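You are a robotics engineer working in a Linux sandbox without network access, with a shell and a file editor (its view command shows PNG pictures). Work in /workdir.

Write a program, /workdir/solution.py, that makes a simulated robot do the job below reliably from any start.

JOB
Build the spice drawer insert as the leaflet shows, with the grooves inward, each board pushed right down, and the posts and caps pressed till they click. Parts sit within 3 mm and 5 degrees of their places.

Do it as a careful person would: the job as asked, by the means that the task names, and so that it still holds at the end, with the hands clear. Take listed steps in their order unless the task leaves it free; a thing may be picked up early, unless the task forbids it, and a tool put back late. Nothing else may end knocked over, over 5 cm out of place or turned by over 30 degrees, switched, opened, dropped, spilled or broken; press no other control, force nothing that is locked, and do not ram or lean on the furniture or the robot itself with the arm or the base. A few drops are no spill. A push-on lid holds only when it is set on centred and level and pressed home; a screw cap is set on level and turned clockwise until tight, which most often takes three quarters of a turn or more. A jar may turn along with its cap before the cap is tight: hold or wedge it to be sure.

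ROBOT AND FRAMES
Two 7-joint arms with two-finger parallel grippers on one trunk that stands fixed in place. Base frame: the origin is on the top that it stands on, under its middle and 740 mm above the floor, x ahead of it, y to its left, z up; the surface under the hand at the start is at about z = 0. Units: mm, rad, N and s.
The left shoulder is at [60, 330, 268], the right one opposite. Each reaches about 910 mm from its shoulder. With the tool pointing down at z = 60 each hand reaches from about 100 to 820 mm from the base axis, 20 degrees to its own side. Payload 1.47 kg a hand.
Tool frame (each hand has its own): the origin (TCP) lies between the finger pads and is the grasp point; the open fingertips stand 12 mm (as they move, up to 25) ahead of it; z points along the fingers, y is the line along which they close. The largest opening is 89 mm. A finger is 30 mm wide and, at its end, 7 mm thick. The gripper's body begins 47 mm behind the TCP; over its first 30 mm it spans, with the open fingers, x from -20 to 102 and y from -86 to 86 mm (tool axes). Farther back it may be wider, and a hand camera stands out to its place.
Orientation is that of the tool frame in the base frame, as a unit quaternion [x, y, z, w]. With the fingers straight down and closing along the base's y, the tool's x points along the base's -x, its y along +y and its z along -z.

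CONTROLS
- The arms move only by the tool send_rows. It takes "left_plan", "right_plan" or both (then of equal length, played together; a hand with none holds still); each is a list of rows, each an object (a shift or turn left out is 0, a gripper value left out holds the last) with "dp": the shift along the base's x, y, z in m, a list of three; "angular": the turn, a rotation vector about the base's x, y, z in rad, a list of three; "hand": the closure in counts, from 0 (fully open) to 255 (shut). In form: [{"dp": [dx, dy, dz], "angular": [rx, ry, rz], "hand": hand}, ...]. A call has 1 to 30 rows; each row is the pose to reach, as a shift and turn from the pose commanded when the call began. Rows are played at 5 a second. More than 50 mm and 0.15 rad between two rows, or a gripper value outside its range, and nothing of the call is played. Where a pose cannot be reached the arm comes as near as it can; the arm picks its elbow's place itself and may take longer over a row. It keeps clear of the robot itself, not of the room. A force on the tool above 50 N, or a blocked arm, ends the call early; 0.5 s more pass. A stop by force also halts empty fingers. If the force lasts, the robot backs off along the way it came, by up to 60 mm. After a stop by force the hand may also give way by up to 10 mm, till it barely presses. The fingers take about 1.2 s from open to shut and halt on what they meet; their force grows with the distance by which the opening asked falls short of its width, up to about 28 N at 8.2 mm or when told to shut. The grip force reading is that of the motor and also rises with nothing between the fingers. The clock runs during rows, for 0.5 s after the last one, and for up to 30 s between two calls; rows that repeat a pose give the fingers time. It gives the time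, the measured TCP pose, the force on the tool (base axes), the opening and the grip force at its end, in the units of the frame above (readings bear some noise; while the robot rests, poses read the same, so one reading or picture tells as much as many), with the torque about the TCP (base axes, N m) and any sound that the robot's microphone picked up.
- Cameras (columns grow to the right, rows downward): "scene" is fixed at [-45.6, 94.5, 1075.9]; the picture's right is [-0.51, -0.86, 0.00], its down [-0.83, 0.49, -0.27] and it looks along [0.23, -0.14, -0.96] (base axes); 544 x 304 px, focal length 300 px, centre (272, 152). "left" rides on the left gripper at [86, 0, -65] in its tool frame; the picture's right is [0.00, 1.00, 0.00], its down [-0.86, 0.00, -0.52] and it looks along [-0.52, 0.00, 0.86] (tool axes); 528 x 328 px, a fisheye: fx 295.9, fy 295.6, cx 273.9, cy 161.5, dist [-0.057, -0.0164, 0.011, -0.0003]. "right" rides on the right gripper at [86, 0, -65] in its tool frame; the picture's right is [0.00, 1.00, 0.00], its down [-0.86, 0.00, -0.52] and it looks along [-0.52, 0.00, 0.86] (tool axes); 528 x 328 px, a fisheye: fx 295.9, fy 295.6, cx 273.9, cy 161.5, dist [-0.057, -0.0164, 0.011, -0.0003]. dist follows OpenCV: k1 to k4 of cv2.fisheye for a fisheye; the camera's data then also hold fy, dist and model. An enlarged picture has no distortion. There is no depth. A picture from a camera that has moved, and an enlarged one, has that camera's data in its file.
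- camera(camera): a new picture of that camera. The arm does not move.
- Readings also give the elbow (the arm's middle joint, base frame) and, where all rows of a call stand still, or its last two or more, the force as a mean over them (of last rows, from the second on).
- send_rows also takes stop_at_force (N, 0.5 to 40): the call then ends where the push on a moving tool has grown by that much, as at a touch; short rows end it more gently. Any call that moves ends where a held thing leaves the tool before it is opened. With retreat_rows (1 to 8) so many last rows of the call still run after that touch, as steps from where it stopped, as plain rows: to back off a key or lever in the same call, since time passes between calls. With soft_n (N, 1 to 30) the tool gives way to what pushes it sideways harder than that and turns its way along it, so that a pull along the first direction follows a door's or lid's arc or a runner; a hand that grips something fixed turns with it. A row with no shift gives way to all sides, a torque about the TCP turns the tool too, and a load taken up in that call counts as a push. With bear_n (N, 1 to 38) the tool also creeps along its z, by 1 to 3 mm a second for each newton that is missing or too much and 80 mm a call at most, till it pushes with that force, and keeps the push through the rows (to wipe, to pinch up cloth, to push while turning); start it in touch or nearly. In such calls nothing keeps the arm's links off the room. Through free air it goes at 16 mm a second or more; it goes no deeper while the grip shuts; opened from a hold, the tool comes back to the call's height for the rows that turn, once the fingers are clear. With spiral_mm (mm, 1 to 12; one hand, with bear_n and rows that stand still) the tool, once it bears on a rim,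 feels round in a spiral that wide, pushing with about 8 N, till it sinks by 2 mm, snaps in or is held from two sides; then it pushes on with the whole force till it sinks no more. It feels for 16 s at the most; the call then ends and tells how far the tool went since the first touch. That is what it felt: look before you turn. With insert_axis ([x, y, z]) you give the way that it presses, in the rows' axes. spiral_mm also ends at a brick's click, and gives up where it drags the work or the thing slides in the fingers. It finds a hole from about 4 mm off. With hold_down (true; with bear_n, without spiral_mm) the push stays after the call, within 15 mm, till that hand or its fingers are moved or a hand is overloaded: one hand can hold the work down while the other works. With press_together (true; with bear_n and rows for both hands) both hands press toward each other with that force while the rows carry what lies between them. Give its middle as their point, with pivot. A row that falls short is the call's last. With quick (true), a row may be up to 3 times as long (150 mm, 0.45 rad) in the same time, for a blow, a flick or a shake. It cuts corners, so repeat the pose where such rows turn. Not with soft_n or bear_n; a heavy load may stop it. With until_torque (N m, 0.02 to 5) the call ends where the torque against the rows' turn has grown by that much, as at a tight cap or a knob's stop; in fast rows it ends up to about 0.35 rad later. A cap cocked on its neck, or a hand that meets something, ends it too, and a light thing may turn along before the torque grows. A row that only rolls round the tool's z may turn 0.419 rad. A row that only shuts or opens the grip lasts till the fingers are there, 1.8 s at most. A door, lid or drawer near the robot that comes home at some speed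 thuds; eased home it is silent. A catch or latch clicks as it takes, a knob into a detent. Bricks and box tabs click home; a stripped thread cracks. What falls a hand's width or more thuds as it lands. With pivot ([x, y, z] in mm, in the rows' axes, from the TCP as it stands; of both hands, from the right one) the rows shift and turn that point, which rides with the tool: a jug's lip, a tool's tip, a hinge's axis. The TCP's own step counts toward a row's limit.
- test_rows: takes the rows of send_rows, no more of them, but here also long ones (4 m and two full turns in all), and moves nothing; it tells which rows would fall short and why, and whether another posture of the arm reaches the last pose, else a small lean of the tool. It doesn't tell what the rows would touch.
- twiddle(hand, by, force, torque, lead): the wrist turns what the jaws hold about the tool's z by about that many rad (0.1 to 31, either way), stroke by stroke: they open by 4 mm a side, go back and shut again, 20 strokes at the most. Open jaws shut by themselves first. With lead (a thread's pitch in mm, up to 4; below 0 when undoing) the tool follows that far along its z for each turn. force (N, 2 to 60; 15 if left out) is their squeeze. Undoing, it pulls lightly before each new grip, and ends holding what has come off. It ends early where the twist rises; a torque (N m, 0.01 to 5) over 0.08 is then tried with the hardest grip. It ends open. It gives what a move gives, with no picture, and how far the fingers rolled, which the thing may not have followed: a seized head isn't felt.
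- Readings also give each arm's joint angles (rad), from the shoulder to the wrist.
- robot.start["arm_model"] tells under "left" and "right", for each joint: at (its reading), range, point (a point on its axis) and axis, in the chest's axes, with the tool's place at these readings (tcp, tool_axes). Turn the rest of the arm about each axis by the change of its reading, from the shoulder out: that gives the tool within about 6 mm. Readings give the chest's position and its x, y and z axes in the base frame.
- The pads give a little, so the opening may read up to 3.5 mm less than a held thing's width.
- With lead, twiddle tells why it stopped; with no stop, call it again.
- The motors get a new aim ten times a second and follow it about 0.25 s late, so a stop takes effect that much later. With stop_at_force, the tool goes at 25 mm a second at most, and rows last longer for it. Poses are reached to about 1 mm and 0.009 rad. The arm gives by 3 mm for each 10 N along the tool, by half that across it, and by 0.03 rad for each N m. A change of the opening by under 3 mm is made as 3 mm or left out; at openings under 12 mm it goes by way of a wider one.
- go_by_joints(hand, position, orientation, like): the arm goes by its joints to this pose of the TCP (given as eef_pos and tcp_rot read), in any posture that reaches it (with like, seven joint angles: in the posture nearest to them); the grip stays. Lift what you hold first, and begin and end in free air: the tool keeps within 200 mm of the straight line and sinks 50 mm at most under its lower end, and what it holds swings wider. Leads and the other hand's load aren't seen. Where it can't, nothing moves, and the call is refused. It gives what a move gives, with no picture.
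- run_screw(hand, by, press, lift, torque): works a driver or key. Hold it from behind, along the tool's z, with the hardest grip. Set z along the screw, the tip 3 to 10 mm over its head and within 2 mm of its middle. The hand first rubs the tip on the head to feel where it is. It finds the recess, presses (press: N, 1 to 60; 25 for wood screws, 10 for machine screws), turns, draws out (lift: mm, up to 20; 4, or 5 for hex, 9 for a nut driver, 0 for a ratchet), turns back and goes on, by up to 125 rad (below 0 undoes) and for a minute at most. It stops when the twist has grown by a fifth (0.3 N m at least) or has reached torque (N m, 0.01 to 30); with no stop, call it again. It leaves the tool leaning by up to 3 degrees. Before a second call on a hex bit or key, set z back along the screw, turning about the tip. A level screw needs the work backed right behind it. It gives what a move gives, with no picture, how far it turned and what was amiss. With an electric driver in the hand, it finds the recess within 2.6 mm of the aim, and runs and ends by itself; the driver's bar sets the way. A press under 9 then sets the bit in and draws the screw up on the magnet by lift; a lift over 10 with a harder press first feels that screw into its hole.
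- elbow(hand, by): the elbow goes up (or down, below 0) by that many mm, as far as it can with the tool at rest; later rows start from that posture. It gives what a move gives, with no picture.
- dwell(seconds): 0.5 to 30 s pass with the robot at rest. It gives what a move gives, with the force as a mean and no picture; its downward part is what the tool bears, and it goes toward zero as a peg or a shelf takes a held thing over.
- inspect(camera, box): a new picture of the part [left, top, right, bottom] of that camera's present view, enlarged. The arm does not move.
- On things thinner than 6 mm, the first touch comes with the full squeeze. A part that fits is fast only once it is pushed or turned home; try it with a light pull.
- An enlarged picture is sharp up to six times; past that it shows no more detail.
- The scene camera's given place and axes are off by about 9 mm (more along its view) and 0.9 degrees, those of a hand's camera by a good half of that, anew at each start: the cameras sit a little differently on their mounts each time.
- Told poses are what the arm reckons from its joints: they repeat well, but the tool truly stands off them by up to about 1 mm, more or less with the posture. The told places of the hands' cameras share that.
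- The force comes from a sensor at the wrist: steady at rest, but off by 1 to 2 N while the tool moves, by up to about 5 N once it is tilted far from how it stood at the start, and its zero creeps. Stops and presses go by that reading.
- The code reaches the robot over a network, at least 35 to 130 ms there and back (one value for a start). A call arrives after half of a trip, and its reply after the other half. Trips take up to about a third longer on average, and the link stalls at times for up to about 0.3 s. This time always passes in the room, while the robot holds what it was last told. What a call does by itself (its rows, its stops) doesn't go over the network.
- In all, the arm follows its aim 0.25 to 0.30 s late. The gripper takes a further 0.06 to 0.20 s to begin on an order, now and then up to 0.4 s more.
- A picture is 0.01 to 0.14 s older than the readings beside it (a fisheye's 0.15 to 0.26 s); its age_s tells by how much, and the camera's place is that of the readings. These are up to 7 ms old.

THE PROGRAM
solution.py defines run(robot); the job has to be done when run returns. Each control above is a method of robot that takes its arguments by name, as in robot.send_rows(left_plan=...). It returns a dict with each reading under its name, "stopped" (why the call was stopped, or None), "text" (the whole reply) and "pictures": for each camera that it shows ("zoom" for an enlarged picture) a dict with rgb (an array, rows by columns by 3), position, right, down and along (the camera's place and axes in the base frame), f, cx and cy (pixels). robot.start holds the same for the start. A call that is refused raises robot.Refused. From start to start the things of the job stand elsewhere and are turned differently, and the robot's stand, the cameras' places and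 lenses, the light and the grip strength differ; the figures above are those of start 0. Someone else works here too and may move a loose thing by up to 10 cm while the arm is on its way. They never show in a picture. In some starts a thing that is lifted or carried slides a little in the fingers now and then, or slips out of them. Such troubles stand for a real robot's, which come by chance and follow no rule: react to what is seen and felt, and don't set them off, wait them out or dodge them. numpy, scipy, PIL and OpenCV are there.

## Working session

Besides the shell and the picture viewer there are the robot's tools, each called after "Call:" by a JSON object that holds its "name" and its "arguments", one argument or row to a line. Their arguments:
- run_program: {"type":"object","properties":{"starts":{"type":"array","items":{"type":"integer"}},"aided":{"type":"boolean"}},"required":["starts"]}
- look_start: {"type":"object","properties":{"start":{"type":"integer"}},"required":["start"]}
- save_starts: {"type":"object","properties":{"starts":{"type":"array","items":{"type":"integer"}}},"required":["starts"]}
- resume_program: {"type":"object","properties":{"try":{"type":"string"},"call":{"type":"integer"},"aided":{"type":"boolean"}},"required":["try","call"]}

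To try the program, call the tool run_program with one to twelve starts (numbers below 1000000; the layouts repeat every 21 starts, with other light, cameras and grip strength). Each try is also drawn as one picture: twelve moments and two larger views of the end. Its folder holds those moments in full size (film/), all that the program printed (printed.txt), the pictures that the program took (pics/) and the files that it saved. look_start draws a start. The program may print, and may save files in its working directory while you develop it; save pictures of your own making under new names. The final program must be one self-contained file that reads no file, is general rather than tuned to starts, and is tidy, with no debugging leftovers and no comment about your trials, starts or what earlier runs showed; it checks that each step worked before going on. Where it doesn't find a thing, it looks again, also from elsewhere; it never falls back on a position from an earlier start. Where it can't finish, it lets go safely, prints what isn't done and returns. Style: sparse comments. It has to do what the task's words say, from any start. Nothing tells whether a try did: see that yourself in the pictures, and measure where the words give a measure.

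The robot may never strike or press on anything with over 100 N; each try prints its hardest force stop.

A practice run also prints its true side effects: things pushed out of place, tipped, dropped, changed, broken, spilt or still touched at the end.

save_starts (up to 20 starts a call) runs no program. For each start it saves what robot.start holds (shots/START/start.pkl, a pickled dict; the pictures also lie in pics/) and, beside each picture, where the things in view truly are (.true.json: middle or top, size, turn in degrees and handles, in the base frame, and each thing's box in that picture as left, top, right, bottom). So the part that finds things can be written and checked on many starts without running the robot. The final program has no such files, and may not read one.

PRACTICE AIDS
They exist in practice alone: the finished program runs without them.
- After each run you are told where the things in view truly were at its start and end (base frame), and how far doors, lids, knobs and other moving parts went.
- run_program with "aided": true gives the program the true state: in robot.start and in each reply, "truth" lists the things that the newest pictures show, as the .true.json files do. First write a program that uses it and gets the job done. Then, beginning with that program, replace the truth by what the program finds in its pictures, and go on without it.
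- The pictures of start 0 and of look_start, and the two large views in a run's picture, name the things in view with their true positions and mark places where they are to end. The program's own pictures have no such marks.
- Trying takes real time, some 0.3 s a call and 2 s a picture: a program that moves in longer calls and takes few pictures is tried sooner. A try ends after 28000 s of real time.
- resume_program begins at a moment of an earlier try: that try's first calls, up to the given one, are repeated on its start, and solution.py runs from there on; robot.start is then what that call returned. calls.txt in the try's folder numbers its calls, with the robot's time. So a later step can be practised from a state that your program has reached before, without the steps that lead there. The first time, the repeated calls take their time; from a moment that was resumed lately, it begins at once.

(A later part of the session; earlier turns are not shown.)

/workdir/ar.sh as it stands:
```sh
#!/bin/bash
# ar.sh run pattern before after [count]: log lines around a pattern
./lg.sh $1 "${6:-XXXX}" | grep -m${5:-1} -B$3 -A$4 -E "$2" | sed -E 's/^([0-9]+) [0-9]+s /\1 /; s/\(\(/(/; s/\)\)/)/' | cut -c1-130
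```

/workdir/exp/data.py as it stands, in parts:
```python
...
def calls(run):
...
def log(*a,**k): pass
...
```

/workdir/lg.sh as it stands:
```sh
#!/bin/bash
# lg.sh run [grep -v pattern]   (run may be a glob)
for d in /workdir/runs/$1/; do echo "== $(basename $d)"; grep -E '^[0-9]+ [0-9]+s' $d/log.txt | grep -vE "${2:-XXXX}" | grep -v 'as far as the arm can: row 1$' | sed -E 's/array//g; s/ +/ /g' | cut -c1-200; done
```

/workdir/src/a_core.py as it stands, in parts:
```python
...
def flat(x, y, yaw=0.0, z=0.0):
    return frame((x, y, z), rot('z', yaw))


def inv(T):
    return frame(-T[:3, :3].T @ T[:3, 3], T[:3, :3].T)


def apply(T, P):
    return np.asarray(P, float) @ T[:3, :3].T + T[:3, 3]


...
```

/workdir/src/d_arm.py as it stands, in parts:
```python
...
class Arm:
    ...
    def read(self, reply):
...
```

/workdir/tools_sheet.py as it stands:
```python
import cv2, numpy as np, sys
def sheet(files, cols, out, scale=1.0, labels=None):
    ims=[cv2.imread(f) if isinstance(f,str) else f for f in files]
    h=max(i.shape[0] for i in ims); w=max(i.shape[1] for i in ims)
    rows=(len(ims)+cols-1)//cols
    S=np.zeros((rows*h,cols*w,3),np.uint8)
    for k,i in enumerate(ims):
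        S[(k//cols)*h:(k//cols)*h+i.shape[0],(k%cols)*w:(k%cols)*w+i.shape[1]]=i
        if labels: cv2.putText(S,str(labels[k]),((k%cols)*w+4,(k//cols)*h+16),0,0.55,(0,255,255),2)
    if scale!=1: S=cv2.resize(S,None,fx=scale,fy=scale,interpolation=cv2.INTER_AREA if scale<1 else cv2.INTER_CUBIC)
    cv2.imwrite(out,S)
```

Call:
{"name": "run_program", "arguments": {
  "starts": [13,15,16,17,19,22,23,24,25,27,29,33],
  "aided": true
}}

```text
start 13: the program ran to its end; ended at 1261 s after 1121 calls; force stops 0; side effects: none; picture: runs/041_start13/film.png
truly, at the start (base frame, mm): insert base middle [311.0, -182.0, 6.0], turned -91.0 degrees; long side middle [310.0, 55.0, 28.0], turned 0.0 degrees; short side middle [275.0, -380.0, 28.0], turned 0.0 degrees; long divider middle [310.0, 125.0, 25.0], turned 0.0 degrees; long side middle [310.0, 20.0, 28.0], turned 0.0 degrees; short side middle [275.0, -415.0, 28.0], turned -180.0 degrees; long divider middle [310.0, 90.0, 25.0], turned 0.0 degrees; short divider middle [275.0, -450.0, 25.0], turned 0.0 degrees; short divider middle [275.0, -485.0, 25.0], turned 0.0 degrees; short divider middle [275.0, -520.0, 25.0], turned 0.0 degrees; corner post middle [55.0, 190.0, 11.0], turned 9.0 degrees; post cap middle [109.0, -570.0, 8.0], turned 132.0 degrees; corner post middle [260.0, 190.0, 39.0], turned -90.0 degrees; post cap middle [181.0, -594.0, 8.0], turned -95.0 degrees; corner post middle [270.0, 303.0, 11.0], turned -177.0 degrees; post cap middle [457.0, -594.0, 8.0], turned -77.0 degrees
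truly, at the end (base frame, mm): insert base middle [311.0, -180.0, 6.0], turned -92.0 degrees; long side middle [406.0, -183.0, 40.0], turned -92.0 degrees; short side middle [315.0, -45.0, 40.0], turned -2.0 degrees; long divider middle [342.0, -181.0, 37.0], turned 88.0 degrees; long side middle [216.0, -177.0, 40.0], turned 88.0 degrees; short side middle [306.0, -315.0, 40.0], turned 178.0 degrees; long divider middle [278.0, -179.0, 37.0], turned 88.0 degrees; short divider middle [308.0, -248.0, 37.0], turned -2.0 degrees; short divider middle [310.0, -180.0, 37.0], turned -2.0 degrees; short divider middle [312.0, -112.0, 37.0], turned -2.0 degrees; corner post middle [410.0, -48.0, 39.0], turned -2.0 degrees; post cap middle [212.0, -312.0, 76.0], turned -136.0 degrees; corner post middle [220.0, -42.0, 39.0], turned -92.0 degrees; post cap middle [220.0, -42.0, 76.0], turned 82.0 degrees; corner post middle [402.0, -318.0, 39.0], turned 178.0 degrees; post cap middle [402.0, -318.0, 76.0], turned 11.0 degrees
truly, parts that move: long screws bin turns from 0 (shut) to 42 (open) degrees: -0 at the start, -0 to -0 on the way, -0 at the end
setback: a post slipped out of the fingers
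setback: a post slipped out of the fingers
setback: a cap slipped out of the fingers
the insert is built

start 15: the program ran to its end; ended at 1552 s after 1287 calls; force stops 0; side effects: none; picture: runs/041_start15/film.png
truly, at the start (base frame, mm): insert base middle [244.0, -191.0, 6.0], turned -94.0 degrees; long side middle [310.0, 55.0, 28.0], turned 0.0 degrees; short side middle [275.0, -380.0, 28.0], turned 0.0 degrees; long divider middle [310.0, 125.0, 25.0], turned 0.0 degrees; long side middle [310.0, 20.0, 28.0], turned 0.0 degrees; short side middle [275.0, -415.0, 28.0], turned -180.0 degrees; long divider middle [310.0, 90.0, 25.0], turned 0.0 degrees; short divider middle [275.0, -450.0, 25.0], turned 0.0 degrees; short divider middle [275.0, -485.0, 25.0], turned 0.0 degrees; short divider middle [275.0, -520.0, 25.0], turned 0.0 degrees; corner post middle [119.0, 126.0, 11.0], turned 31.0 degrees; post cap middle [139.0, -464.0, 8.0], turned 74.0 degrees; post cap middle [222.0, -695.0, 8.0], turned 154.0 degrees; corner post middle [305.0, 270.0, 11.0], turned 155.0 degrees; post cap middle [301.0, -651.0, 8.0], turned 103.0 degrees; corner post middle [380.0, 190.0, 39.0], turned -90.0 degrees
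truly, at the end (base frame, mm): insert base middle [291.0, -166.0, 6.0], turned -88.0 degrees; long side middle [387.0, -162.0, 40.0], turned -88.0 degrees; short side middle [285.0, -31.0, 40.0], turned 2.0 degrees; long divider middle [323.0, -164.0, 37.0], turned 92.0 degrees; long side middle [196.0, -170.0, 40.0], turned 92.0 degrees; short side middle [296.0, -301.0, 40.0], turned -178.0 degrees; long divider middle [259.0, -167.0, 37.0], turned 92.0 degrees; short divider middle [293.0, -234.0, 37.0], turned 2.0 degrees; short divider middle [290.0, -166.0, 37.0], turned 2.0 degrees; short divider middle [288.0, -98.0, 37.0], turned 2.0 degrees; corner post middle [392.0, -297.0, 39.0], turned -88.0 degrees; post cap middle [202.0, -304.0, 76.0], turned -178.0 degrees; corner post middle [381.0, -27.0, 39.0], turned -178.0 degrees; post cap middle [381.0, -27.0, 76.0], turned 172.0 degrees; corner post middle [202.0, -304.0, 39.0], turned 93.0 degrees; post cap middle [191.0, -35.0, 76.0], turned -149.0 degrees
setback: the fingers did not close on a post
setback: a post is not where it was
setback: a cap did not go in
the insert is built

start 16: the program ran to its end; ended at 1299 s after 1173 calls; force stops 0; side effects: none; picture: runs/041_start16/film.png
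truly, at the start (base frame, mm): insert base middle [292.0, -201.0, 6.0], turned -4.0 degrees; long side middle [310.0, 55.0, 28.0], turned 0.0 degrees; short side middle [275.0, -380.0, 28.0], turned 0.0 degrees; long divider middle [310.0, 125.0, 25.0], turned 0.0 degrees; long side middle [310.0, 20.0, 28.0], turned 0.0 degrees; short side middle [275.0, -415.0, 28.0], turned -180.0 degrees; long divider middle [310.0, 90.0, 25.0], turned 0.0 degrees; short divider middle [275.0, -450.0, 25.0], turned 0.0 degrees; short divider middle [275.0, -485.0, 25.0], turned 0.0 degrees; short divider middle [275.0, -520.0, 25.0], turned 0.0 degrees; corner post middle [67.0, 184.0, 11.0], turned -57.0 degrees; post cap middle [117.0, -628.0, 8.0], turned -162.0 degrees; corner post middle [345.0, 335.0, 11.0], turned -111.0 degrees; post cap middle [205.0, -592.0, 8.0], turned -76.0 degrees; corner post middle [395.0, 243.0, 11.0], turned 160.0 degrees; post cap middle [193.0, -641.0, 8.0], turned 64.0 degrees
truly, at the end (base frame, mm): insert base middle [288.0, -152.0, 6.0], turned -11.0 degrees; long side middle [271.0, -245.0, 40.0], turned 169.0 degrees; short side middle [155.0, -127.0, 40.0], turned 79.0 degrees; long divider middle [294.0, -121.0, 37.0], turned -11.0 degrees; long side middle [306.0, -58.0, 40.0], turned -11.0 degrees; short side middle [421.0, -178.0, 40.0], turned -101.0 degrees; long divider middle [282.0, -184.0, 37.0], turned -11.0 degrees; short divider middle [355.0, -165.0, 37.0], turned 79.0 degrees; short divider middle [288.0, -153.0, 37.0], turned 79.0 degrees; short divider middle [222.0, -140.0, 37.0], turned 79.0 degrees; corner post middle [173.0, -33.0, 39.0], turned 80.0 degrees; post cap middle [403.0, -270.0, 76.0], turned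 -84.0 degrees; corner post middle [438.0, -83.0, 39.0], turned -101.0 degrees; post cap middle [173.0, -33.0, 76.0], turned 48.0 degrees; corner post middle [403.0, -270.0, 39.0], turned 79.0 degrees; post cap middle [438.0, -83.0, 76.0], turned -151.0 degrees
setback: there is no clear way
setback: a long divider stuck on its way down
setback: the base is not where it was
the insert is built

start 17: the program ran to its end; ended at 1228 s after 1127 calls; force stops 0; side effects: none; picture: runs/041_start17/film.png
truly, at the start (base frame, mm): insert base middle [292.0, -188.0, 6.0], turned -85.0 degrees; long side middle [310.0, 55.0, 28.0], turned 0.0 degrees; short side middle [275.0, -380.0, 28.0], turned 0.0 degrees; long divider middle [310.0, 125.0, 25.0], turned 0.0 degrees; long side middle [310.0, 20.0, 28.0], turned 0.0 degrees; short side middle [275.0, -415.0, 28.0], turned -180.0 degrees; long divider middle [310.0, 90.0, 25.0], turned 0.0 degrees; short divider middle [275.0, -450.0, 25.0], turned 0.0 degrees; short divider middle [275.0, -485.0, 25.0], turned 0.0 degrees; short divider middle [275.0, -520.0, 25.0], turned 0.0 degrees; corner post middle [58.0, 165.0, 11.0], turned -157.0 degrees; post cap middle [150.0, -649.0, 8.0], turned 23.0 degrees; corner post middle [232.0, 273.0, 11.0], turned -83.0 degrees; post cap middle [264.0, -633.0, 8.0], turned 107.0 degrees; corner post middle [318.0, 252.0, 11.0], turned -171.0 degrees; post cap middle [250.0, -718.0, 8.0], turned -112.0 degrees
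truly, at the end (base frame, mm): insert base middle [281.0, -192.0, 6.0], turned -83.0 degrees; long side middle [375.0, -180.0, 40.0], turned -83.0 degrees; short side middle [264.0, -58.0, 40.0], turned 7.0 degrees; long divider middle [311.0, -188.0, 37.0], turned 97.0 degrees; long side middle [186.0, -203.0, 40.0], turned 97.0 degrees; short side middle [296.0, -327.0, 40.0], turned -173.0 degrees; long divider middle [248.0, -195.0, 37.0], turned 97.0 degrees; short divider middle [288.0, -259.0, 37.0], turned 7.0 degrees; short divider middle [280.0, -192.0, 37.0], turned 7.0 degrees; short divider middle [272.0, -124.0, 37.0], turned 7.0 degrees; corner post middle [359.0, -47.0, 39.0], turned -84.0 degrees; post cap middle [170.0, -69.0, 76.0], turned 178.0 degrees; corner post middle [391.0, -315.0, 39.0], turned -173.0 degrees; post cap middle [391.0, -315.0, 76.0], turned -157.0 degrees; corner post middle [170.0, -69.0, 39.0], turned -173.0 degrees; post cap middle [359.0, -47.0, 76.0], turned -172.0 degrees
setback: stopped in row 12 (left hand): the arm was blocked (arm near the robot's body); the commanded pose is now the measured one
setback: a long divider stuck on its way down
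setback: the base is not where it was
setback: the base was not found
the insert is built

start 19: the program ran to its end; ended at 1004 s after 903 calls; force stops 0; side effects: none; picture: runs/041_start19/film.png
truly, at the start (base frame, mm): insert base middle [318.0, -178.0, 6.0], turned 164.0 degrees; long side middle [360.0, 55.0, 28.0], turned 0.0 degrees; short side middle [325.0, -380.0, 28.0], turned 0.0 degrees; long divider middle [360.0, 125.0, 25.0], turned 0.0 degrees; long side middle [360.0, 20.0, 28.0], turned 0.0 degrees; short side middle [325.0, -415.0, 28.0], turned -180.0 degrees; long divider middle [360.0, 90.0, 25.0], turned 0.0 degrees; short divider middle [325.0, -450.0, 25.0], turned 0.0 degrees; short divider middle [325.0, -485.0, 25.0], turned 0.0 degrees; short divider middle [325.0, -520.0, 25.0], turned 0.0 degrees; corner post middle [122.0, 209.0, 11.0], turned 164.0 degrees; corner post middle [310.0, 190.0, 39.0], turned -90.0 degrees; post cap middle [296.0, -654.0, 8.0], turned 163.0 degrees; corner post middle [285.0, 262.0, 11.0], turned 51.0 degrees; post cap middle [474.0, -644.0, 8.0], turned -134.0 degrees; corner post middle [560.0, 80.0, 11.0], turned -117.0 degrees
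truly, at the end (base frame, mm): insert base middle [319.0, -180.0, 6.0], turned 164.0 degrees; long side middle [294.0, -272.0, 40.0], turned 164.0 degrees; short side middle [189.0, -143.0, 40.0], turned 74.0 degrees; long divider middle [328.0, -150.0, 37.0], turned -16.0 degrees; long side middle [345.0, -88.0, 40.0], turned -16.0 degrees; short side middle [450.0, -218.0, 40.0], turned -106.0 degrees; long divider middle [311.0, -211.0, 37.0], turned -16.0 degrees; short divider middle [320.0, -181.0, 37.0], turned 74.0 degrees; short divider middle [254.0, -161.0, 37.0], turned 74.0 degrees; short divider middle [384.0, -200.0, 37.0], turned 75.0 degrees; corner post middle [215.0, -53.0, 39.0], turned 75.0 degrees; post cap middle [424.0, -308.0, 76.0], turned -3.0 degrees; corner post middle [164.0, -236.0, 39.0], turned -15.0 degrees; post cap middle [475.0, -125.0, 76.0], turned -47.0 degrees; post cap middle [215.0, -53.0, 76.0], turned -60.0 degrees; corner post middle [424.0, -308.0, 39.0], turned 74.0 degrees
the insert is built

start 22: the program ran to its end; ended at 1344 s after 1143 calls; force stops 0; side effects: none; picture: runs/041_start22/film.png
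truly, at the start (base frame, mm): insert base middle [375.0, -179.0, 6.0], turned -81.0 degrees; long side middle [360.0, 55.0, 28.0], turned 0.0 degrees; short side middle [325.0, -380.0, 28.0], turned 0.0 degrees; long divider middle [360.0, 125.0, 25.0], turned 0.0 degrees; long side middle [360.0, 20.0, 28.0], turned 0.0 degrees; short side middle [325.0, -415.0, 28.0], turned -180.0 degrees; long divider middle [360.0, 90.0, 25.0], turned 0.0 degrees; short divider middle [325.0, -450.0, 25.0], turned 0.0 degrees; short divider middle [325.0, -485.0, 25.0], turned 0.0 degrees; short divider middle [325.0, -520.0, 25.0], turned 0.0 degrees; corner post middle [200.0, 238.0, 11.0], turned 173.0 degrees; post cap middle [305.0, -577.0, 8.0], turned 36.0 degrees; corner post middle [304.0, 312.0, 11.0], turned 80.0 degrees; post cap middle [227.0, -694.0, 8.0], turned 43.0 degrees; corner post middle [399.0, 252.0, 11.0], turned -155.0 degrees; post cap middle [533.0, -611.0, 8.0], turned -35.0 degrees
truly, at the end (base frame, mm): insert base middle [372.0, -181.0, 6.0], turned -81.0 degrees; long side middle [466.0, -167.0, 40.0], turned -81.0 degrees; short side middle [351.0, -47.0, 40.0], turned 9.0 degrees; long divider middle [403.0, -177.0, 37.0], turned 99.0 degrees; long side middle [278.0, -196.0, 40.0], turned 99.0 degrees; short side middle [392.0, -315.0, 40.0], turned -171.0 degrees; long divider middle [340.0, -186.0, 37.0], turned 99.0 degrees; short divider middle [371.0, -181.0, 37.0], turned 9.0 degrees; short divider middle [361.0, -114.0, 37.0], turned 9.0 degrees; short divider middle [382.0, -248.0, 37.0], turned 9.0 degrees; corner post middle [486.0, -300.0, 39.0], turned 9.0 degrees; post cap middle [486.0, -300.0, 76.0], turned 165.0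 degrees; corner post middle [298.0, -329.0, 39.0], turned 9.0 degrees; post cap middle [446.0, -33.0, 76.0], turned 67.0 degrees; corner post middle [258.0, -62.0, 39.0], turned 99.0 degrees; post cap middle [298.0, -329.0, 76.0], turned -46.0 degrees
setback: a post is not where it was
setback: a long side slipped out of the fingers
setback: a board did not enter its grooves
the insert is built

start 23: the program ran to its end; ended at 1109 s after 981 calls; force stops 0; side effects: none; picture: runs/041_start23/film.png
truly, at the start (base frame, mm): insert base middle [277.0, -169.0, 6.0], turned -99.0 degrees; long side middle [310.0, 55.0, 28.0], turned 0.0 degrees; short side middle [275.0, -380.0, 28.0], turned 0.0 degrees; long divider middle [310.0, 125.0, 25.0], turned 0.0 degrees; long side middle [310.0, 20.0, 28.0], turned 0.0 degrees; short side middle [275.0, -415.0, 28.0], turned -180.0 degrees; long divider middle [310.0, 90.0, 25.0], turned 0.0 degrees; short divider middle [275.0, -450.0, 25.0], turned 0.0 degrees; short divider middle [275.0, -485.0, 25.0], turned 0.0 degrees; short divider middle [275.0, -520.0, 25.0], turned 0.0 degrees; corner post middle [200.0, 190.0, 39.0], turned -90.0 degrees; post cap middle [103.0, -533.0, 8.0], turned 144.0 degrees; corner post middle [229.0, 276.0, 11.0], turned 129.0 degrees; post cap middle [172.0, -586.0, 8.0], turned 84.0 degrees; corner post middle [460.0, 263.0, 11.0], turned -34.0 degrees; post cap middle [463.0, -539.0, 8.0], turned 101.0 degrees
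truly, at the end (base frame, mm): insert base middle [304.0, -167.0, 6.0], turned -94.0 degrees; long side middle [399.0, -172.0, 40.0], turned -94.0 degrees; short side middle [313.0, -32.0, 40.0], turned -4.0 degrees; long divider middle [335.0, -168.0, 37.0], turned 86.0 degrees; long side middle [209.0, -159.0, 40.0], turned 86.0 degrees; short side middle [294.0, -301.0, 40.0], turned 176.0 degrees; long divider middle [271.0, -163.0, 37.0], turned 86.0 degrees; short divider middle [308.0, -98.0, 37.0], turned -4.0 degrees; short divider middle [298.0, -233.0, 37.0], turned -4.0 degrees; short divider middle [304.0, -166.0, 37.0], turned -4.0 degrees; corner post middle [219.0, -25.0, 39.0], turned -4.0 degrees; post cap middle [200.0, -294.0, 76.0], turned -116.0 degrees; corner post middle [200.0, -294.0, 39.0], turned 176.0 degrees; post cap middle [219.0, -25.0, 76.0], turned -176.0 degrees; corner post middle [389.0, -308.0, 39.0], turned -4.0 degrees; post cap middle [408.0, -39.0, 76.0], turned -128.0 degrees
setback: a post slipped out of the fingers
the insert is built

start 24: the program ran to its end; ended at 1834 s after 1585 calls; force stops 0; side effects: none; picture: runs/041_start24/film.png
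truly, at the start (base frame, mm): insert base middle [275.0, -188.0, 6.0], turned -83.0 degrees; long side middle [310.0, 55.0, 28.0], turned 0.0 degrees; short side middle [275.0, -380.0, 28.0], turned 0.0 degrees; long divider middle [310.0, 125.0, 25.0], turned 0.0 degrees; long side middle [310.0, 20.0, 28.0], turned 0.0 degrees; short side middle [275.0, -415.0, 28.0], turned -180.0 degrees; long divider middle [310.0, 90.0, 25.0], turned 0.0 degrees; short divider middle [275.0, -450.0, 25.0], turned 0.0 degrees; short divider middle [275.0, -485.0, 25.0], turned 0.0 degrees; short divider middle [275.0, -520.0, 25.0], turned 0.0 degrees; corner post middle [93.0, 194.0, 11.0], turned -72.0 degrees; post cap middle [175.0, -584.0, 8.0], turned -77.0 degrees; corner post middle [231.0, 284.0, 11.0], turned 142.0 degrees; post cap middle [94.0, -547.0, 8.0], turned 45.0 degrees; corner post middle [332.0, 321.0, 11.0], turned 14.0 degrees; post cap middle [379.0, -578.0, 8.0], turned -124.0 degrees
truly, at the end (base frame, mm): insert base middle [304.0, -205.0, 6.0], turned -89.0 degrees; long side middle [399.0, -203.0, 40.0], turned -89.0 degrees; short side middle [301.0, -70.0, 40.0], turned 1.0 degrees; long divider middle [335.0, -204.0, 37.0], turned 91.0 degrees; long side middle [208.0, -207.0, 40.0], turned 91.0 degrees; short side middle [305.0, -340.0, 40.0], turned -179.0 degrees; long divider middle [271.0, -206.0, 37.0], turned 91.0 degrees; short divider middle [304.0, -273.0, 37.0], turned 1.0 degrees; short divider middle [301.0, -137.0, 37.0], turned 1.0 degrees; short divider middle [303.0, -205.0, 37.0], turned 1.0 degrees; corner post middle [396.0, -69.0, 39.0], turned -179.0 degrees; post cap middle [206.0, -72.0, 76.0], turned 45.0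 degrees; corner post middle [206.0, -72.0, 39.0], turned -179.0 degrees; post cap middle [211.0, -342.0, 76.0], turned 136.0 degrees; corner post middle [211.0, -342.0, 39.0], turned -89.0 degrees; post cap middle [401.0, -339.0, 76.0], turned -125.0 degrees
setback: a board did not enter its grooves
setback: a board did not enter its grooves
setback: a board did not enter its grooves
setback: the base is not where it was
setback: a short divider stuck on its way down
setback: the base is not where it was
setback: the base was not found
setback: the base was not found
setback: the base was not found
setback: the base was not found
setback: a board found no groove
setback: a board did not come to rest
the insert is built

start 25: the program ran to its end; ended at 2512 s after 2192 calls; force stops 0; side effects: none; picture: runs/041_start25/film.png
truly, at the start (base frame, mm): insert base middle [290.0, -166.0, 6.0], turned -95.0 degrees; long side middle [310.0, 55.0, 28.0], turned 0.0 degrees; short side middle [275.0, -380.0, 28.0], turned 0.0 degrees; long divider middle [310.0, 125.0, 25.0], turned 0.0 degrees; long side middle [310.0, 20.0, 28.0], turned 0.0 degrees; short side middle [275.0, -415.0, 28.0], turned -180.0 degrees; long divider middle [310.0, 90.0, 25.0], turned 0.0 degrees; short divider middle [275.0, -450.0, 25.0], turned 0.0 degrees; short divider middle [275.0, -485.0, 25.0], turned 0.0 degrees; short divider middle [275.0, -520.0, 25.0], turned 0.0 degrees; corner post middle [18.0, 159.0, 11.0], turned 77.0 degrees; post cap middle [77.0, -614.0, 8.0], turned 42.0 degrees; corner post middle [156.0, 278.0, 11.0], turned -117.0 degrees; post cap middle [157.0, -612.0, 8.0], turned -8.0 degrees; corner post middle [309.0, 255.0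, 11.0], turned -97.0 degrees; post cap middle [298.0, -697.0, 8.0], turned 79.0 degrees
truly, at the end (base frame, mm): insert base middle [312.0, -166.0, 6.0], turned -93.0 degrees; long side middle [407.0, -171.0, 40.0], turned -93.0 degrees; short side middle [319.0, -31.0, 40.0], turned -3.0 degrees; long divider middle [343.0, -167.0, 37.0], turned 86.0 degrees; long side middle [217.0, -159.0, 40.0], turned 86.0 degrees; short side middle [303.0, -301.0, 40.0], turned 176.0 degrees; long divider middle [279.0, -163.0, 37.0], turned 86.0 degrees; short divider middle [306.0, -233.0, 37.0], turned -3.0 degrees; short divider middle [311.0, -166.0, 37.0], turned -3.0 degrees; short divider middle [315.0, -98.0, 37.0], turned -4.0 degrees; corner post middle [398.0, -307.0, 39.0], turned 87.0 degrees; post cap middle [225.0, -26.0, 76.0], turned -170.0 degrees; corner post middle [415.0, -37.0, 39.0], turned -94.0 degrees; post cap middle [209.0, -295.0, 76.0], turned 93.0 degrees; corner post middle [225.0, -26.0, 39.0], turned 177.0 degrees; post cap middle [415.0, -37.0, 76.0], turned 163.0 degrees
setback: a post is not where it was
setback: no post can be taken
setback: no post can be taken
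setback: no post can be taken
setback: no post can be taken
setback: no post can be taken
setback: a post is not where it was
setback: the right arm fell short
setback: a short divider slipped out of the fingers
the insert is built

start 27: the program ran to its end; ended at 1095 s after 851 calls; force stops 1, the hardest at 65 N; side effects: none; picture: runs/041_start27/film.png
truly, at the start (base frame, mm): insert base middle [296.0, -187.0, 6.0], turned -95.0 degrees; long side middle [360.0, 55.0, 28.0], turned 0.0 degrees; short side middle [325.0, -380.0, 28.0], turned 0.0 degrees; long divider middle [360.0, 125.0, 25.0], turned 0.0 degrees; long side middle [360.0, 20.0, 28.0], turned 0.0 degrees; short side middle [325.0, -415.0, 28.0], turned -180.0 degrees; long divider middle [360.0, 90.0, 25.0], turned 0.0 degrees; short divider middle [325.0, -450.0, 25.0], turned 0.0 degrees; short divider middle [325.0, -485.0, 25.0], turned 0.0 degrees; short divider middle [325.0, -520.0, 25.0], turned 0.0 degrees; corner post middle [155.0, 180.0, 11.0], turned -33.0 degrees; corner post middle [211.0, 285.0, 11.0], turned 31.0 degrees; post cap middle [208.0, -595.0, 8.0], turned 101.0 degrees; corner post middle [314.0, 271.0, 11.0], turned 67.0 degrees; post cap middle [464.0, -565.0, 8.0], turned -118.0 degrees; corner post middle [406.0, 311.0, 11.0], turned -66.0 degrees
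truly, at the end (base frame, mm): insert base middle [219.0, -115.0, 6.0], turned 9.0 degrees; long side middle [360.0, 55.0, 28.0], turned 0.0 degrees; short side middle [327.0, -380.0, 28.0], turned 0.0 degrees; long divider middle [360.0, 125.0, 25.0], turned 0.0 degrees; long side middle [363.0, 21.0, 28.0], turned 0.0 degrees; short side middle [325.0, -415.0, 28.0], turned -180.0 degrees; long divider middle [360.0, 90.0, 25.0], turned 0.0 degrees; short divider middle [325.0, -450.0, 25.0], turned 0.0 degrees; short divider middle [325.0, -485.0, 25.0], turned 0.0 degrees; short divider middle [325.0, -520.0, 25.0], turned 0.0 degrees; corner post middle [338.0, -1.0, 39.0], turned 9.0 degrees; post cap middle [129.0, -649.0, 8.0], turned -48.0 degrees; corner post middle [211.0, 285.0, 11.0], turned 31.0 degrees; post cap middle [208.0, -595.0, 8.0], turned 101.0 degrees; corner post middle [100.0, -229.0, 39.0], turned -171.0 degrees; post cap middle [464.0, -565.0, 8.0], turned -118.0 degrees
setback: stopped in row 1 (right hand): the force on the tool passed its limit at 65 N (the readings are from after the stop); the commanded pose is now the measured one
setback: a post is not on its seat
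setback: the base is not where it was
setback: a post slipped out of the fingers
setback: a post is not where it was
setback: a post is not where it was
setback: the base is not where it was
setback: a post slipped out of the fingers
setback: a post is not where it was
setback: a post is not where it was
setback: a post is not where it was
gave up: a post is not where it was
not fitted: 2 x post, 2 x long side, 2 x short side, 2 x long divider, 3 x short divider, 4 x cap

start 29: the program ran to its end; ended at 1323 s after 1089 calls; force stops 0; side effects: none; picture: runs/041_start29/film.png
truly, at the start (base frame, mm): insert base middle [250.0, -188.0, 6.0], turned -93.0 degrees; long side middle [310.0, 55.0, 28.0], turned 0.0 degrees; short side middle [275.0, -380.0, 28.0], turned 0.0 degrees; long divider middle [310.0, 125.0, 25.0], turned 0.0 degrees; long side middle [310.0, 20.0, 28.0], turned 0.0 degrees; short side middle [275.0, -415.0, 28.0], turned -180.0 degrees; long divider middle [310.0, 90.0, 25.0], turned 0.0 degrees; short divider middle [275.0, -450.0, 25.0], turned 0.0 degrees; short divider middle [275.0, -485.0, 25.0], turned 0.0 degrees; short divider middle [275.0, -520.0, 25.0], turned 0.0 degrees; corner post middle [200.0, 190.0, 39.0], turned -90.0 degrees; post cap middle [237.0, -642.0, 8.0], turned -116.0 degrees; corner post middle [219.0, 272.0, 11.0], turned -13.0 degrees; post cap middle [361.0, -646.0, 8.0], turned 80.0 degrees; corner post middle [322.0, 245.0, 11.0], turned -6.0 degrees; post cap middle [404.0, -567.0, 8.0], turned -125.0 degrees
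truly, at the end (base frame, mm): insert base middle [274.0, -190.0, 6.0], turned -88.0 degrees; long side middle [369.0, -186.0, 40.0], turned -88.0 degrees; short side middle [268.0, -55.0, 40.0], turned 2.0 degrees; long divider middle [305.0, -189.0, 37.0], turned 92.0 degrees; long side middle [179.0, -194.0, 40.0], turned 92.0 degrees; short side middle [278.0, -326.0, 40.0], turned -178.0 degrees; long divider middle [241.0, -192.0, 37.0], turned 92.0 degrees; short divider middle [275.0, -258.0, 37.0], turned 2.0 degrees; short divider middle [273.0, -191.0, 37.0], turned 2.0 degrees; short divider middle [271.0, -123.0, 37.0], turned 2.0 degrees; corner post middle [174.0, -59.0, 39.0], turned -87.0 degrees; post cap middle [174.0, -59.0, 76.0], turned -7.0 degrees; corner post middle [374.0, -322.0, 39.0], turned -178.0 degrees; post cap middle [364.0, -52.0, 76.0], turned -144.0 degrees; corner post middle [184.0, -329.0, 39.0], turned 92.0 degrees; post cap middle [374.0, -322.0, 76.0], turned -125.0 degrees
setback: a long divider stuck on its way down
the insert is built

start 33: the program ran to its end; ended at 1141 s after 1115 calls; force stops 0; side effects: none; picture: runs/041_start33/film.png
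truly, at the start (base frame, mm): insert base middle [292.0, -177.0, 6.0], turned -104.0 degrees; long side middle [360.0, 55.0, 28.0], turned 0.0 degrees; short side middle [325.0, -380.0, 28.0], turned 0.0 degrees; long divider middle [360.0, 125.0, 25.0], turned 0.0 degrees; long side middle [360.0, 20.0, 28.0], turned 0.0 degrees; short side middle [325.0, -415.0, 28.0], turned -180.0 degrees; long divider middle [360.0, 90.0, 25.0], turned 0.0 degrees; short divider middle [325.0, -450.0, 25.0], turned 0.0 degrees; short divider middle [325.0, -485.0, 25.0], turned 0.0 degrees; short divider middle [325.0, -520.0, 25.0], turned 0.0 degrees; corner post middle [175.0, 250.0, 11.0], turned 27.0 degrees; post cap middle [253.0, -636.0, 8.0], turned -73.0 degrees; corner post middle [310.0, 190.0, 39.0], turned -90.0 degrees; post cap middle [413.0, -680.0, 8.0], turned 82.0 degrees; corner post middle [299.0, 291.0, 11.0], turned -71.0 degrees; post cap middle [515.0, -584.0, 8.0], turned 178.0 degrees
truly, at the end (base frame, mm): insert base middle [321.0, -170.0, 6.0], turned -100.0 degrees; long side middle [415.0, -187.0, 40.0], turned -100.0 degrees; short side middle [345.0, -38.0, 40.0], turned -10.0 degrees; long divider middle [351.0, -176.0, 37.0], turned 80.0 degrees; long side middle [227.0, -153.0, 40.0], turned 80.0 degrees; short side middle [296.0, -304.0, 40.0], turned 170.0 degrees; long divider middle [288.0, -164.0, 37.0], turned 80.0 degrees; short divider middle [320.0, -170.0, 37.0], turned -10.0 degrees; short divider middle [332.0, -103.0, 37.0], turned -10.0 degrees; short divider middle [308.0, -237.0, 37.0], turned -10.0 degrees; corner post middle [438.0, -54.0, 39.0], turned 80.0 degrees; post cap middle [391.0, -320.0, 76.0], turned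 6.0 degrees; corner post middle [251.0, -21.0, 39.0], turned -100.0 degrees; post cap middle [438.0, -54.0, 76.0], turned 82.0 degrees; corner post middle [391.0, -320.0, 39.0], turned -10.0 degrees; post cap middle [204.0, -287.0, 76.0], turned -178.0 degrees
truly, parts that move: black screws bin turns from 0 (shut) to 42 (open) degrees: -0 at the start, -0 to -0 on the way, -0 at the end
the insert is built
```

```bash
cd /workdir; ./ar.sh 041_start27 'STOP stopped in row 1' 32 22 1 'in hand|skipped|loose'
```

```text
253 lower 17.3 [ 0.2 -1.1 0.5] [ 0.07 0.01 -0.01] False
257 plan right post 0 [0. 0.5 0. ] [ 323. -101.] [-154. -0. -0.] [176. -0. -0.]
263 examine post 1 ([ 0.33, -0.73, 0.45]), -0.2)
268 grip post 22 22.1 [-0.17 0.09 0.02] [ 0. -0.6 0. ]
274 held post [1 0 1] yaw 0 tilt 1
274 track [-0.56 0.01 0. ] -0.03 0.99
274 align [ -0.9 0.22 -41.37] [-1.18 1.7 3.15]
278 held post [0 0 2] yaw 0 tilt 1
278 track [-0.04 -0. 0. ] 0.0 0.96
278 align [-0.44 0.1 -0.17] [-1.39 1.73 3.18]
279 lower 2.0 [-0.2 -0.7 0.7] [ 0.11 -0.01 -0.01] False
280 press 64.3 [-1.6 -0.1 5.3] False
281 press 64.3 [-3.9 -0.1 10.6] False
282 press 64.2 [-4.8 -0.1 14.9] False
283 press 64.1 [-4.5 -0.7 20.1] False
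284 press 64.0 [-4.9 -0.7 23.7] False
285 press 63.8 [-3.7 0. 24.8] False
286 press 58.5 [-0.1 0.1 16.5] False
287 press 58.4 [-2.1 -0.1 22.3] False
288 press 57.9 [-1. -0.8 24.8] False
289 press 53.4 [-0.5 0.3 20.3] False
293 STEP 3 post
298 lower -0.3 [ 0.1 -0.4 0.9] [ 0.09 0.02 -0.01] False
299 press 100.6 [-0.2 -0.5 4.2] False
300 press 100.7 [-0.4 -0.3 7.7] False
301 press 100.5 [-0.6 -0.8 11.3] False
302 press 100.4 [-1. -0.5 17.1] False
303 press 100.4 [-1.3 -0.5 18.7] False
304 press 99.9 [-2.2 0.1 24.1] False
305 press 99.9 [-3.4 -1.2 28.6] False
306 press 99.9 [-2.6 -0.4 31.3] False
307 press 99.8 [-3. -0.1 35.1] False
308 STOP stopped in row 1 (right hand): the force on the tool passed its limit at 65 N (the readings are from after the stop); the
308 heard: snap
308 SETBACK stopped in row 1 (right hand): the force on the tool passed its limit at 65 N (the readings are from after the stop); 
310 STEP 3 post
315 lower -1.4 [ 0.2 -0.3 0.7] [0.08 0.01 0. ] False
316 press 99.5 [-1.8 -0.4 5. ] False
317 press 99.5 [-4.7 -0.3 10. ] False
318 press 99.4 [-5.1 0. 14. ] False
319 press 99.4 [-5.4 0.7 17.4] False
320 press 99.4 [-6.5 -1.3 23.5] False
321 press 99.4 [-7. -0.9 27. ] False
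322 press 99.4 [-5.4 0.2 30.4] False
323 press 99.3 [-5.6 1. 33.9] False
324 press 99.3 [-5.2 -1. 37.2] False
325 press 99.3 [-4.2 -0.6 38.5] False
326 press 99.3 [-3.1 0.2 39.4] False
327 press 99.3 [-2.4 0.6 40.7] False
328 press 99.2 [-1.9 1.2 42. ] False
329 press 99.2 [-4.1 1.1 46.7] False
329 home post -1.8 46.7 False
330 STEP 3 post
335 lower -1.4 [ 0.7 -0.1 2.1] [ 0.14 0.01 -0.01] False
336 press 99.5 [-1.6 0. 7.6] False
```

View /workdir/runs/041_start27/film.png

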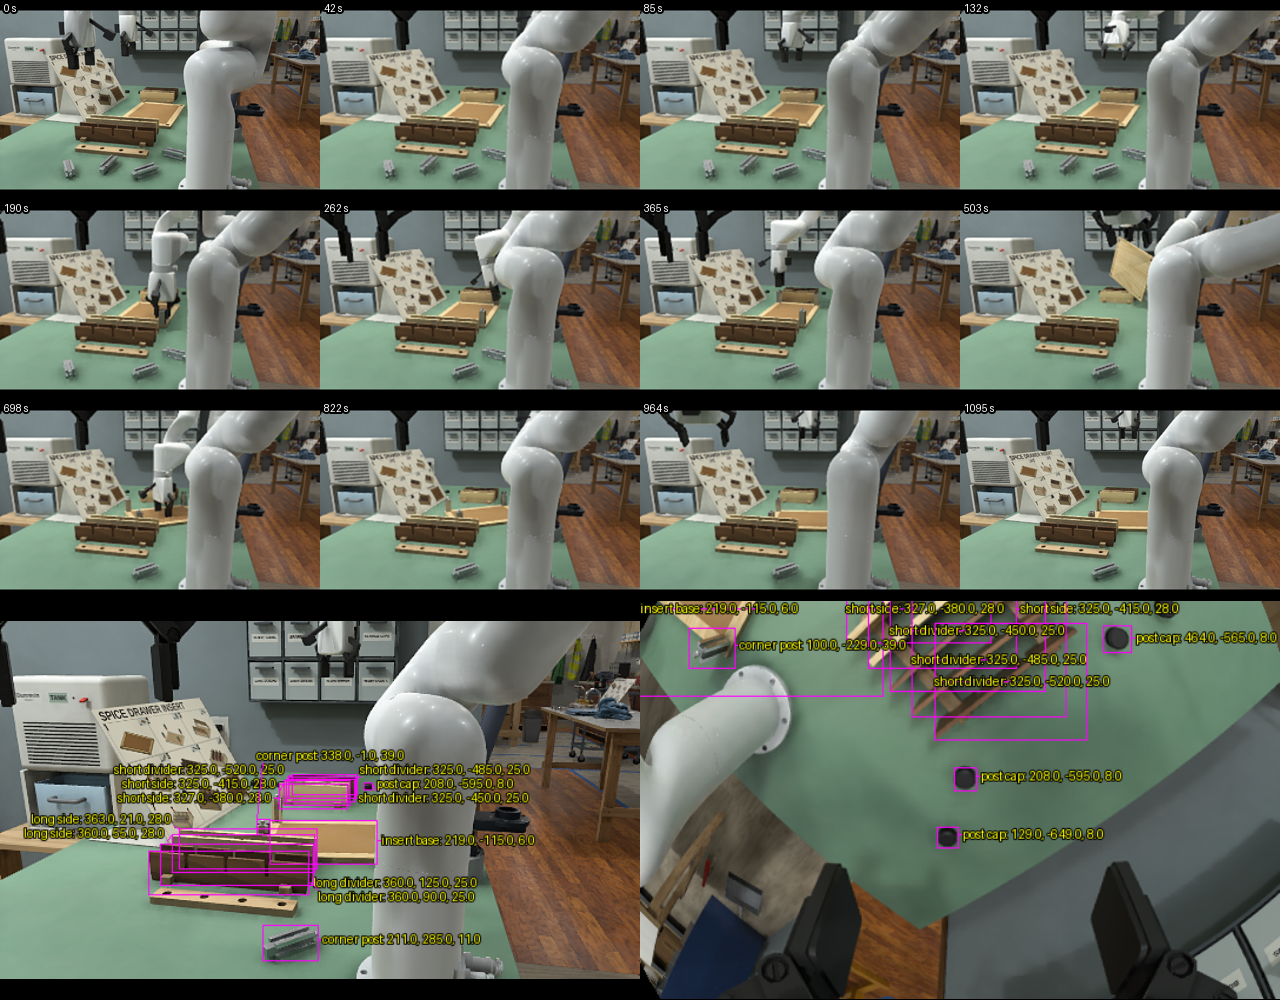

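```bash
cd /workdir && grep -E 'home post' runs/041_start27/log.txt | head -5; for r in 16 17 24 29; do echo "== $r"; ./ar.sh 041_start$r 'stuck on its way' 19 5 1 'in hand|skipped|loose|align|held|press'; done; grep -c ' rub ' runs/041_*/log.txt | tr '\n' ' '
```

```text
329 400s home post -1.8 46.7 False
348 417s home post -1.6 45.4 False
356 425s home post -6.7 -0.1 False
== 16
619 STEP 8 long divider
621 plan right long divider 0 [0. 0.6 0.1] [311. 90.] [180. -0. -0.] [167. -0. -0.]
630 grip long divider 5 5.1 [-0.17 -0.07 0.17] [ 0.3 -0.4 0.4]
636 track [-1.79 -1.07 0. ] -0.19 0.99
640 track [ 0.31 -0.34 0. ] -0.01 0.98
648 probe 1 [ -1.2 0. 0. 6. -12. ]
649 abut [ 0. 0. 0. 6. -12.] [ 2.64 -1.24 -1.1 ]
655 probe -1 [-2.4 0. 0. 6. 0. ]
656 lower 39.4 [-0.5 -0.2 -1.8] [ 0.04 -0.12 -0.04] False
657 rub 1.2 0.0 [-3.4 -2.2 5.4]
658 lower 39.1 [-0.8 -0.1 -0.5] [ 0.05 -0.05 -0.07] False
659 rub 2.2 0.2 [-0.2 -2. 4.3]
660 lower 38.6 [-1. -0.3 0.2] [ 0.03 -0.16 -0.04] False
661 rub 2.2 0.3 [-1. 0.8 3.8]
662 lower 38.3 [-0.8 -0.5 0.6] [ 0.08 -0.05 -0.03] False
663 rub 3.4 0.2 [ 0.6 -5.8 7.3]
664 lower 38.0 [ 2.3 -1.7 0. ] [ 0.04 -0.01 0.02] False
665 rub 3.4 0.1 [-4.1 4.7 5.9]
666 lower 37.7 [-2.7 0.8 1.4] [ 0.1 -0.08 -0.05] False
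671 SETBACK a long divider stuck on its way down
672 STEP 8 long divider
676 lower 5.3 [ 0. -0.4 0.7] [-0.09 -0.08 -0.03] False
680 levelled -0.8
686 track [-5.44 -0.54 0. ] -1.84 0.2
686 SETBACK the base is not where it was
== 17
620 STEP 8 long divider
622 plan right long divider 0 [0. 0.6 0.6] [310. 89.] [180. -0. -0.] [-85. -0. -0.]
631 grip long divider 5 4.8 [ 0.42 -0.11 -0.16] [-0.7 1.4 -0.8]
637 track [0.11 1.4 0. ] -0.07 1.0
641 track [0.12 0.16 0. ] -0.05 0.64
649 probe 1 [ -1.2 0. 0. 6. -12. ]
653 abut [ 3.6 0. 0. 6. -12. ] [ 2.6 -0.12 -1.2 ]
659 probe -1 [1.2 0. 0. 6. 0. ]
660 lower 36.7 [ 0.8 1.4 -6.4] [-0.07 -0.09 0.02] False
661 rub 1.2 0.1 [-1.1 0.2 1.9]
662 lower 36.5 [-0.6 0.2 -0.4] [ 0. -0.04 0.07] False
663 rub 2.2 0.4 [-0.5 -4.3 4.3]
664 lower 36.1 [-0.7 -0.2 -0.5] [ 0.01 -0.06 -0.03] False
665 rub 2.2 0.5 [-1.9 0.1 5.7]
666 lower 35.6 [-0.9 0.5 -0.4] [-0.02 -0.03 -0.02] False
667 rub 3.4 0.5 [ 0.4 -7.1 6.7]
668 lower 35.0 [ 1.4 -3.1 0. ] [-0.05 -0.09 0.02] False
669 rub 3.4 0.4 [-4.5 5.1 5.4]
670 lower 34.7 [-1.3 0.3 -0.4] [ 0.01 0. -0.04] False
676 SETBACK a long divider stuck on its way down
677 STEP 8 long divider
681 lower 5.4 [-0.4 0.3 0.3] [ 0.07 0.01 -0.04] False
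685 levelled -0.5
691 track [ 2.27 -0.73 0. ] 1.42 0.34
691 SETBACK the base is not where it was
== 24
990 STEP 10 short divider
992 plan right short divider 0 [2. 0.5 0.5] [ 274. -485.] [-180. -0. -0.] [-173. -0. -0.]
1001 grip short divider 5 4.9 [ 0.57 -0.07 -0.62] [-1.2 0.8 0.9]
1007 track [ 0.38 -0.87 0. ] 0.04 0.98
1011 track [-0.08 0.03 0. ] 0.01 0.86
1019 probe 1 [ -1.2 0. 0. 6. -12. ]
1024 abut [ 4.8 0. 0. 6. -12. ] [3.55 0.14 0.2 ]
1030 probe -1 [2.4 0. 0. 6. 0. ]
1031 lower 38.7 [ 0.6 1.3 -1.7] [-0.04 -0.08 0. ] False
1032 rub 1.2 0.2 [-2.9 -0.7 5.9]
1033 lower 38.2 [-1.1 0.7 -0.6] [-0.1 -0.11 -0.02] False
1034 rub 2.2 0.2 [-0.7 -2.4 5. ]
1035 lower 37.8 [-0.9 0.1 0. ] [-0.02 -0.1 0.03] False
1036 rub 2.2 0.2 [-3.7 0.2 7.6]
1037 lower 36.8 [-1.9 -0.4 -0.8] [-0.1 -0.03 0.04] False
1038 rub 3.4 0.4 [ 1.8 -3.5 3.9]
1039 lower 36.4 [ 1. -1.5 0.1] [-0.18 -0.06 0.07] False
1040 rub 3.4 0.4 [-5.2 5.3 6.3]
1041 lower 35.9 [-2. 1.7 0.4] [ 0. -0.1 0.02] False
1046 SETBACK a short divider stuck on its way down
1047 STEP 10 short divider
1051 lower 41.1 [-0.4 -1.1 0.2] [-0.08 -0.07 0.03] False
1071 levelled 15.3
1077 track [-0.42 -2.3 0. ] 0.57 0.25
1077 SETBACK the base is not where it was
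== 29
642 plan right long divider 0 [0. 0.6 0.7] [311. 89.] [180. -0. -0.] [-89. -0. -0.]
651 grip long divider 5 4.9 [ 0.29 -0.18 -0.09] [-0.3 0.3 0.1]
657 track [0.36 0.74 0. ] -0.0 1.0
661 track [0.03 0.24 0. ] -0.03 0.81
664 track [-0.09 -0.27 0. ] -0.01 0.8
672 probe 1 [ -1.2 0. 0. 6. -12. ]
677 abut [ 4.8 0. 0. 6. -12. ] [ 2.8 -0.17 -0.6 ]
683 probe -1 [2.4 0. 0. 6. 0. ]
684 lower 39.0 [ 0.4 0.9 -1.8] [-0.12 -0.08 -0.02] False
685 rub 1.2 0.2 [-1.6 0.9 4.1]
686 lower 38.8 [-0.4 -0.1 0.5] [-0.08 -0.04 0. ] False
687 rub 2.2 0.6 [ 0.8 -0.8 3.8]
688 lower 37.1 [-0.3 0. -2.8] [-0.14 -0.03 -0.02] False
689 rub 2.2 -0.1 [-1.2 3.7 2.3]
690 lower 37.2 [-0.7 1.9 -0.7] [-0.07 -0.06 -0.03] False
691 rub 3.4 1.0 [ 2.1 -6.6 7.6]
692 lower 36.2 [ 1.7 -2.4 0.8] [-0.05 -0.01 0.01] False
693 rub 3.4 0.2 [-4.4 5.1 7.1]
694 lower 35.9 [-0.7 1.8 0.4] [0.01 0.03 0. ] False
699 SETBACK a long divider stuck on its way down
700 STEP 8 long divider
704 lower 5.5 [0. 0.2 0.5] [-0.04 0.11 0.01] False
707 levelled -0.5
713 track [-5.59 -3.15 0. ] 0.98 1.0
717 track [ 0.01 -0.35 0. ] -0.06 0.76
runs/041_start13/log.txt:6 runs/041_start15/log.txt:14 runs/041_start16/log.txt:10 runs/041_start17/log.txt:12 runs/041_start19/log.txt:8 runs/041_start22/log.txt:5 runs/041_start23/log.txt:6 runs/041_start24/log.txt:14 runs/041_start25/log.txt:2 runs/041_start27/log.txt:1 runs/041_start29/log.txt:11 runs/041_start33/log.txt:4 
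```

```bash
cd /workdir && cat > tmp/q.py <<'E'
exec(open('/workdir/exp/data.py').read())
import re
for run in sorted(glob.glob('runs/041_*')):
    L=open(run+'/log.txt').read().split('\n'); cs=None
    for step,name,axis in ((8,'short side',0),(10,'long side',1)):
        idx=[i for i,l in enumerate(L) if re.search(r' STEP %d '%step,l)]
        for i in idx:
            j=next((k for k in range(i+1,len(L)) if ' STEP ' in L[k]),len(L))
            lows=[(int(l.split()[0]),float(l.split()[3])) for l in L[i:j] if ' lower ' in l]
            ab=[l for l in L[i:j] if ' abut ' in l]
            if not ab: continue
            n=int(ab[0].split()[0]); cs=cs or calls(run)
            k=n
            while not(cs[k][0]=='camera' and cs[k][2].get('truth')): k-=1
            tr=cs[k][2]['truth']; b=[t for t in tr if t['name']=='insert base'][0]
            B=flat(*b['centre'][:2],b['yaw'])
            s=[(round(apply(inv(B),t['centre'])[axis],1),t['tilt']) for t in tr if t['name']==name]
            print(run[-7:],step,s,ab[0].split('[')[1].split()[0],[h for m,h in lows if m>n][:7])
E
python tmp/q.py
```

```text
start13 8 [(np.float64(-135.0), 0), (np.float64(135.0), 0)] 4.8 [0.6]
start13 10 [(np.float64(95.0), 0), (np.float64(-95.0), 0)] 4.8 [0.6]
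start15 8 [(np.float64(-134.1), 0), (np.float64(135.1), 0)] 2.4 [1.8, 1.8, 1.8, 1.8, 1.8, 1.7]
start15 10 [(np.float64(95.1), 0), (np.float64(-95.1), 0)] 1.2 [1.2]
start16 8 [(np.float64(-134.9), 0), (np.float64(135.1), 0)] 0. [39.4, 39.1, 38.6, 38.3, 38.0, 37.7]
start16 8 [(np.float64(-134.5), 0), (np.float64(135.5), 0)] 4.8 [1.5, 1.4]
start16 10 [(np.float64(-94.5), 0), (np.float64(95.5), 0)] 3.6 [1.7, 1.7, 1.7, 1.7, 1.7, 1.4]
start17 8 [(np.float64(-134.6), 0), (np.float64(135.5), 0)] 3.6 [36.7, 36.5, 36.1, 35.6, 35.0, 34.7]
start17 8 [(np.float64(-134.8), 0), (np.float64(134.7), 0)] 4.8 [-0.1]
start17 10 [(np.float64(94.8), 0), (np.float64(-95.6), 0)] 4.8 [-0.0]
start19 8 [(np.float64(134.6), 0), (np.float64(-135.8), 0)] 2.4 [0.7]
start19 10 [(np.float64(95.3), 0), (np.float64(-94.4), 0)] 4.8 [0.8]
start22 8 [(np.float64(-134.8), 0), (np.float64(134.8), 0)] 4.8 [0.6]
start22 10 [(np.float64(95.3), 0), (np.float64(-94.2), 0)] 4.8 [0.2]
start23 8 [(np.float64(-134.3), 0), (np.float64(135.4), 0)] 1.2 [1.5]
start23 10 [(np.float64(95.2), 0), (np.float64(-94.2), 0)] 0. [25.7, 25.8, 25.9, 25.6, 1.0]
start24 8 [(np.float64(-135.3), 0), (np.float64(134.1), 0)] 4.8 [0.2]
start24 10 [(np.float64(95.0), 0), (np.float64(-95.8), 0)] 4.8 [38.7, 38.2, 37.8, 36.8, 36.4, 35.9]
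start24 10 [(np.float64(95.0), 0), (np.float64(-95.0), 0)] 3.6 [0.0]
start25 8 [(np.float64(-134.2), 0), (np.float64(135.3), 0)] 2.4 [5.2, 5.1, 5.1, 5.1, 5.1, 5.1]
start25 10 [(np.float64(95.1), 0), (np.float64(-96.2), 0)] 2.4 [1.3]
start29 8 [(np.float64(-136.0), 0), (np.float64(135.0), 0)] 4.8 [39.0, 38.8, 37.1, 37.2, 36.2, 35.9]
start29 8 [(np.float64(-135.1), 0), (np.float64(135.1), 3)] 0. [0.5]
start29 10 [(np.float64(95.1), 0), (np.float64(-95.1), 0)] 6. [-0.0]
start33 8 [(np.float64(-134.2), 0), (np.float64(135.0), 0)] 2.4 [8.2, 8.2, 8.2, 8.2, 8.2, 8.2]
start33 10 [(np.float64(95.4), 0), (np.float64(-95.4), 0)] 4.8 [0.6]
```

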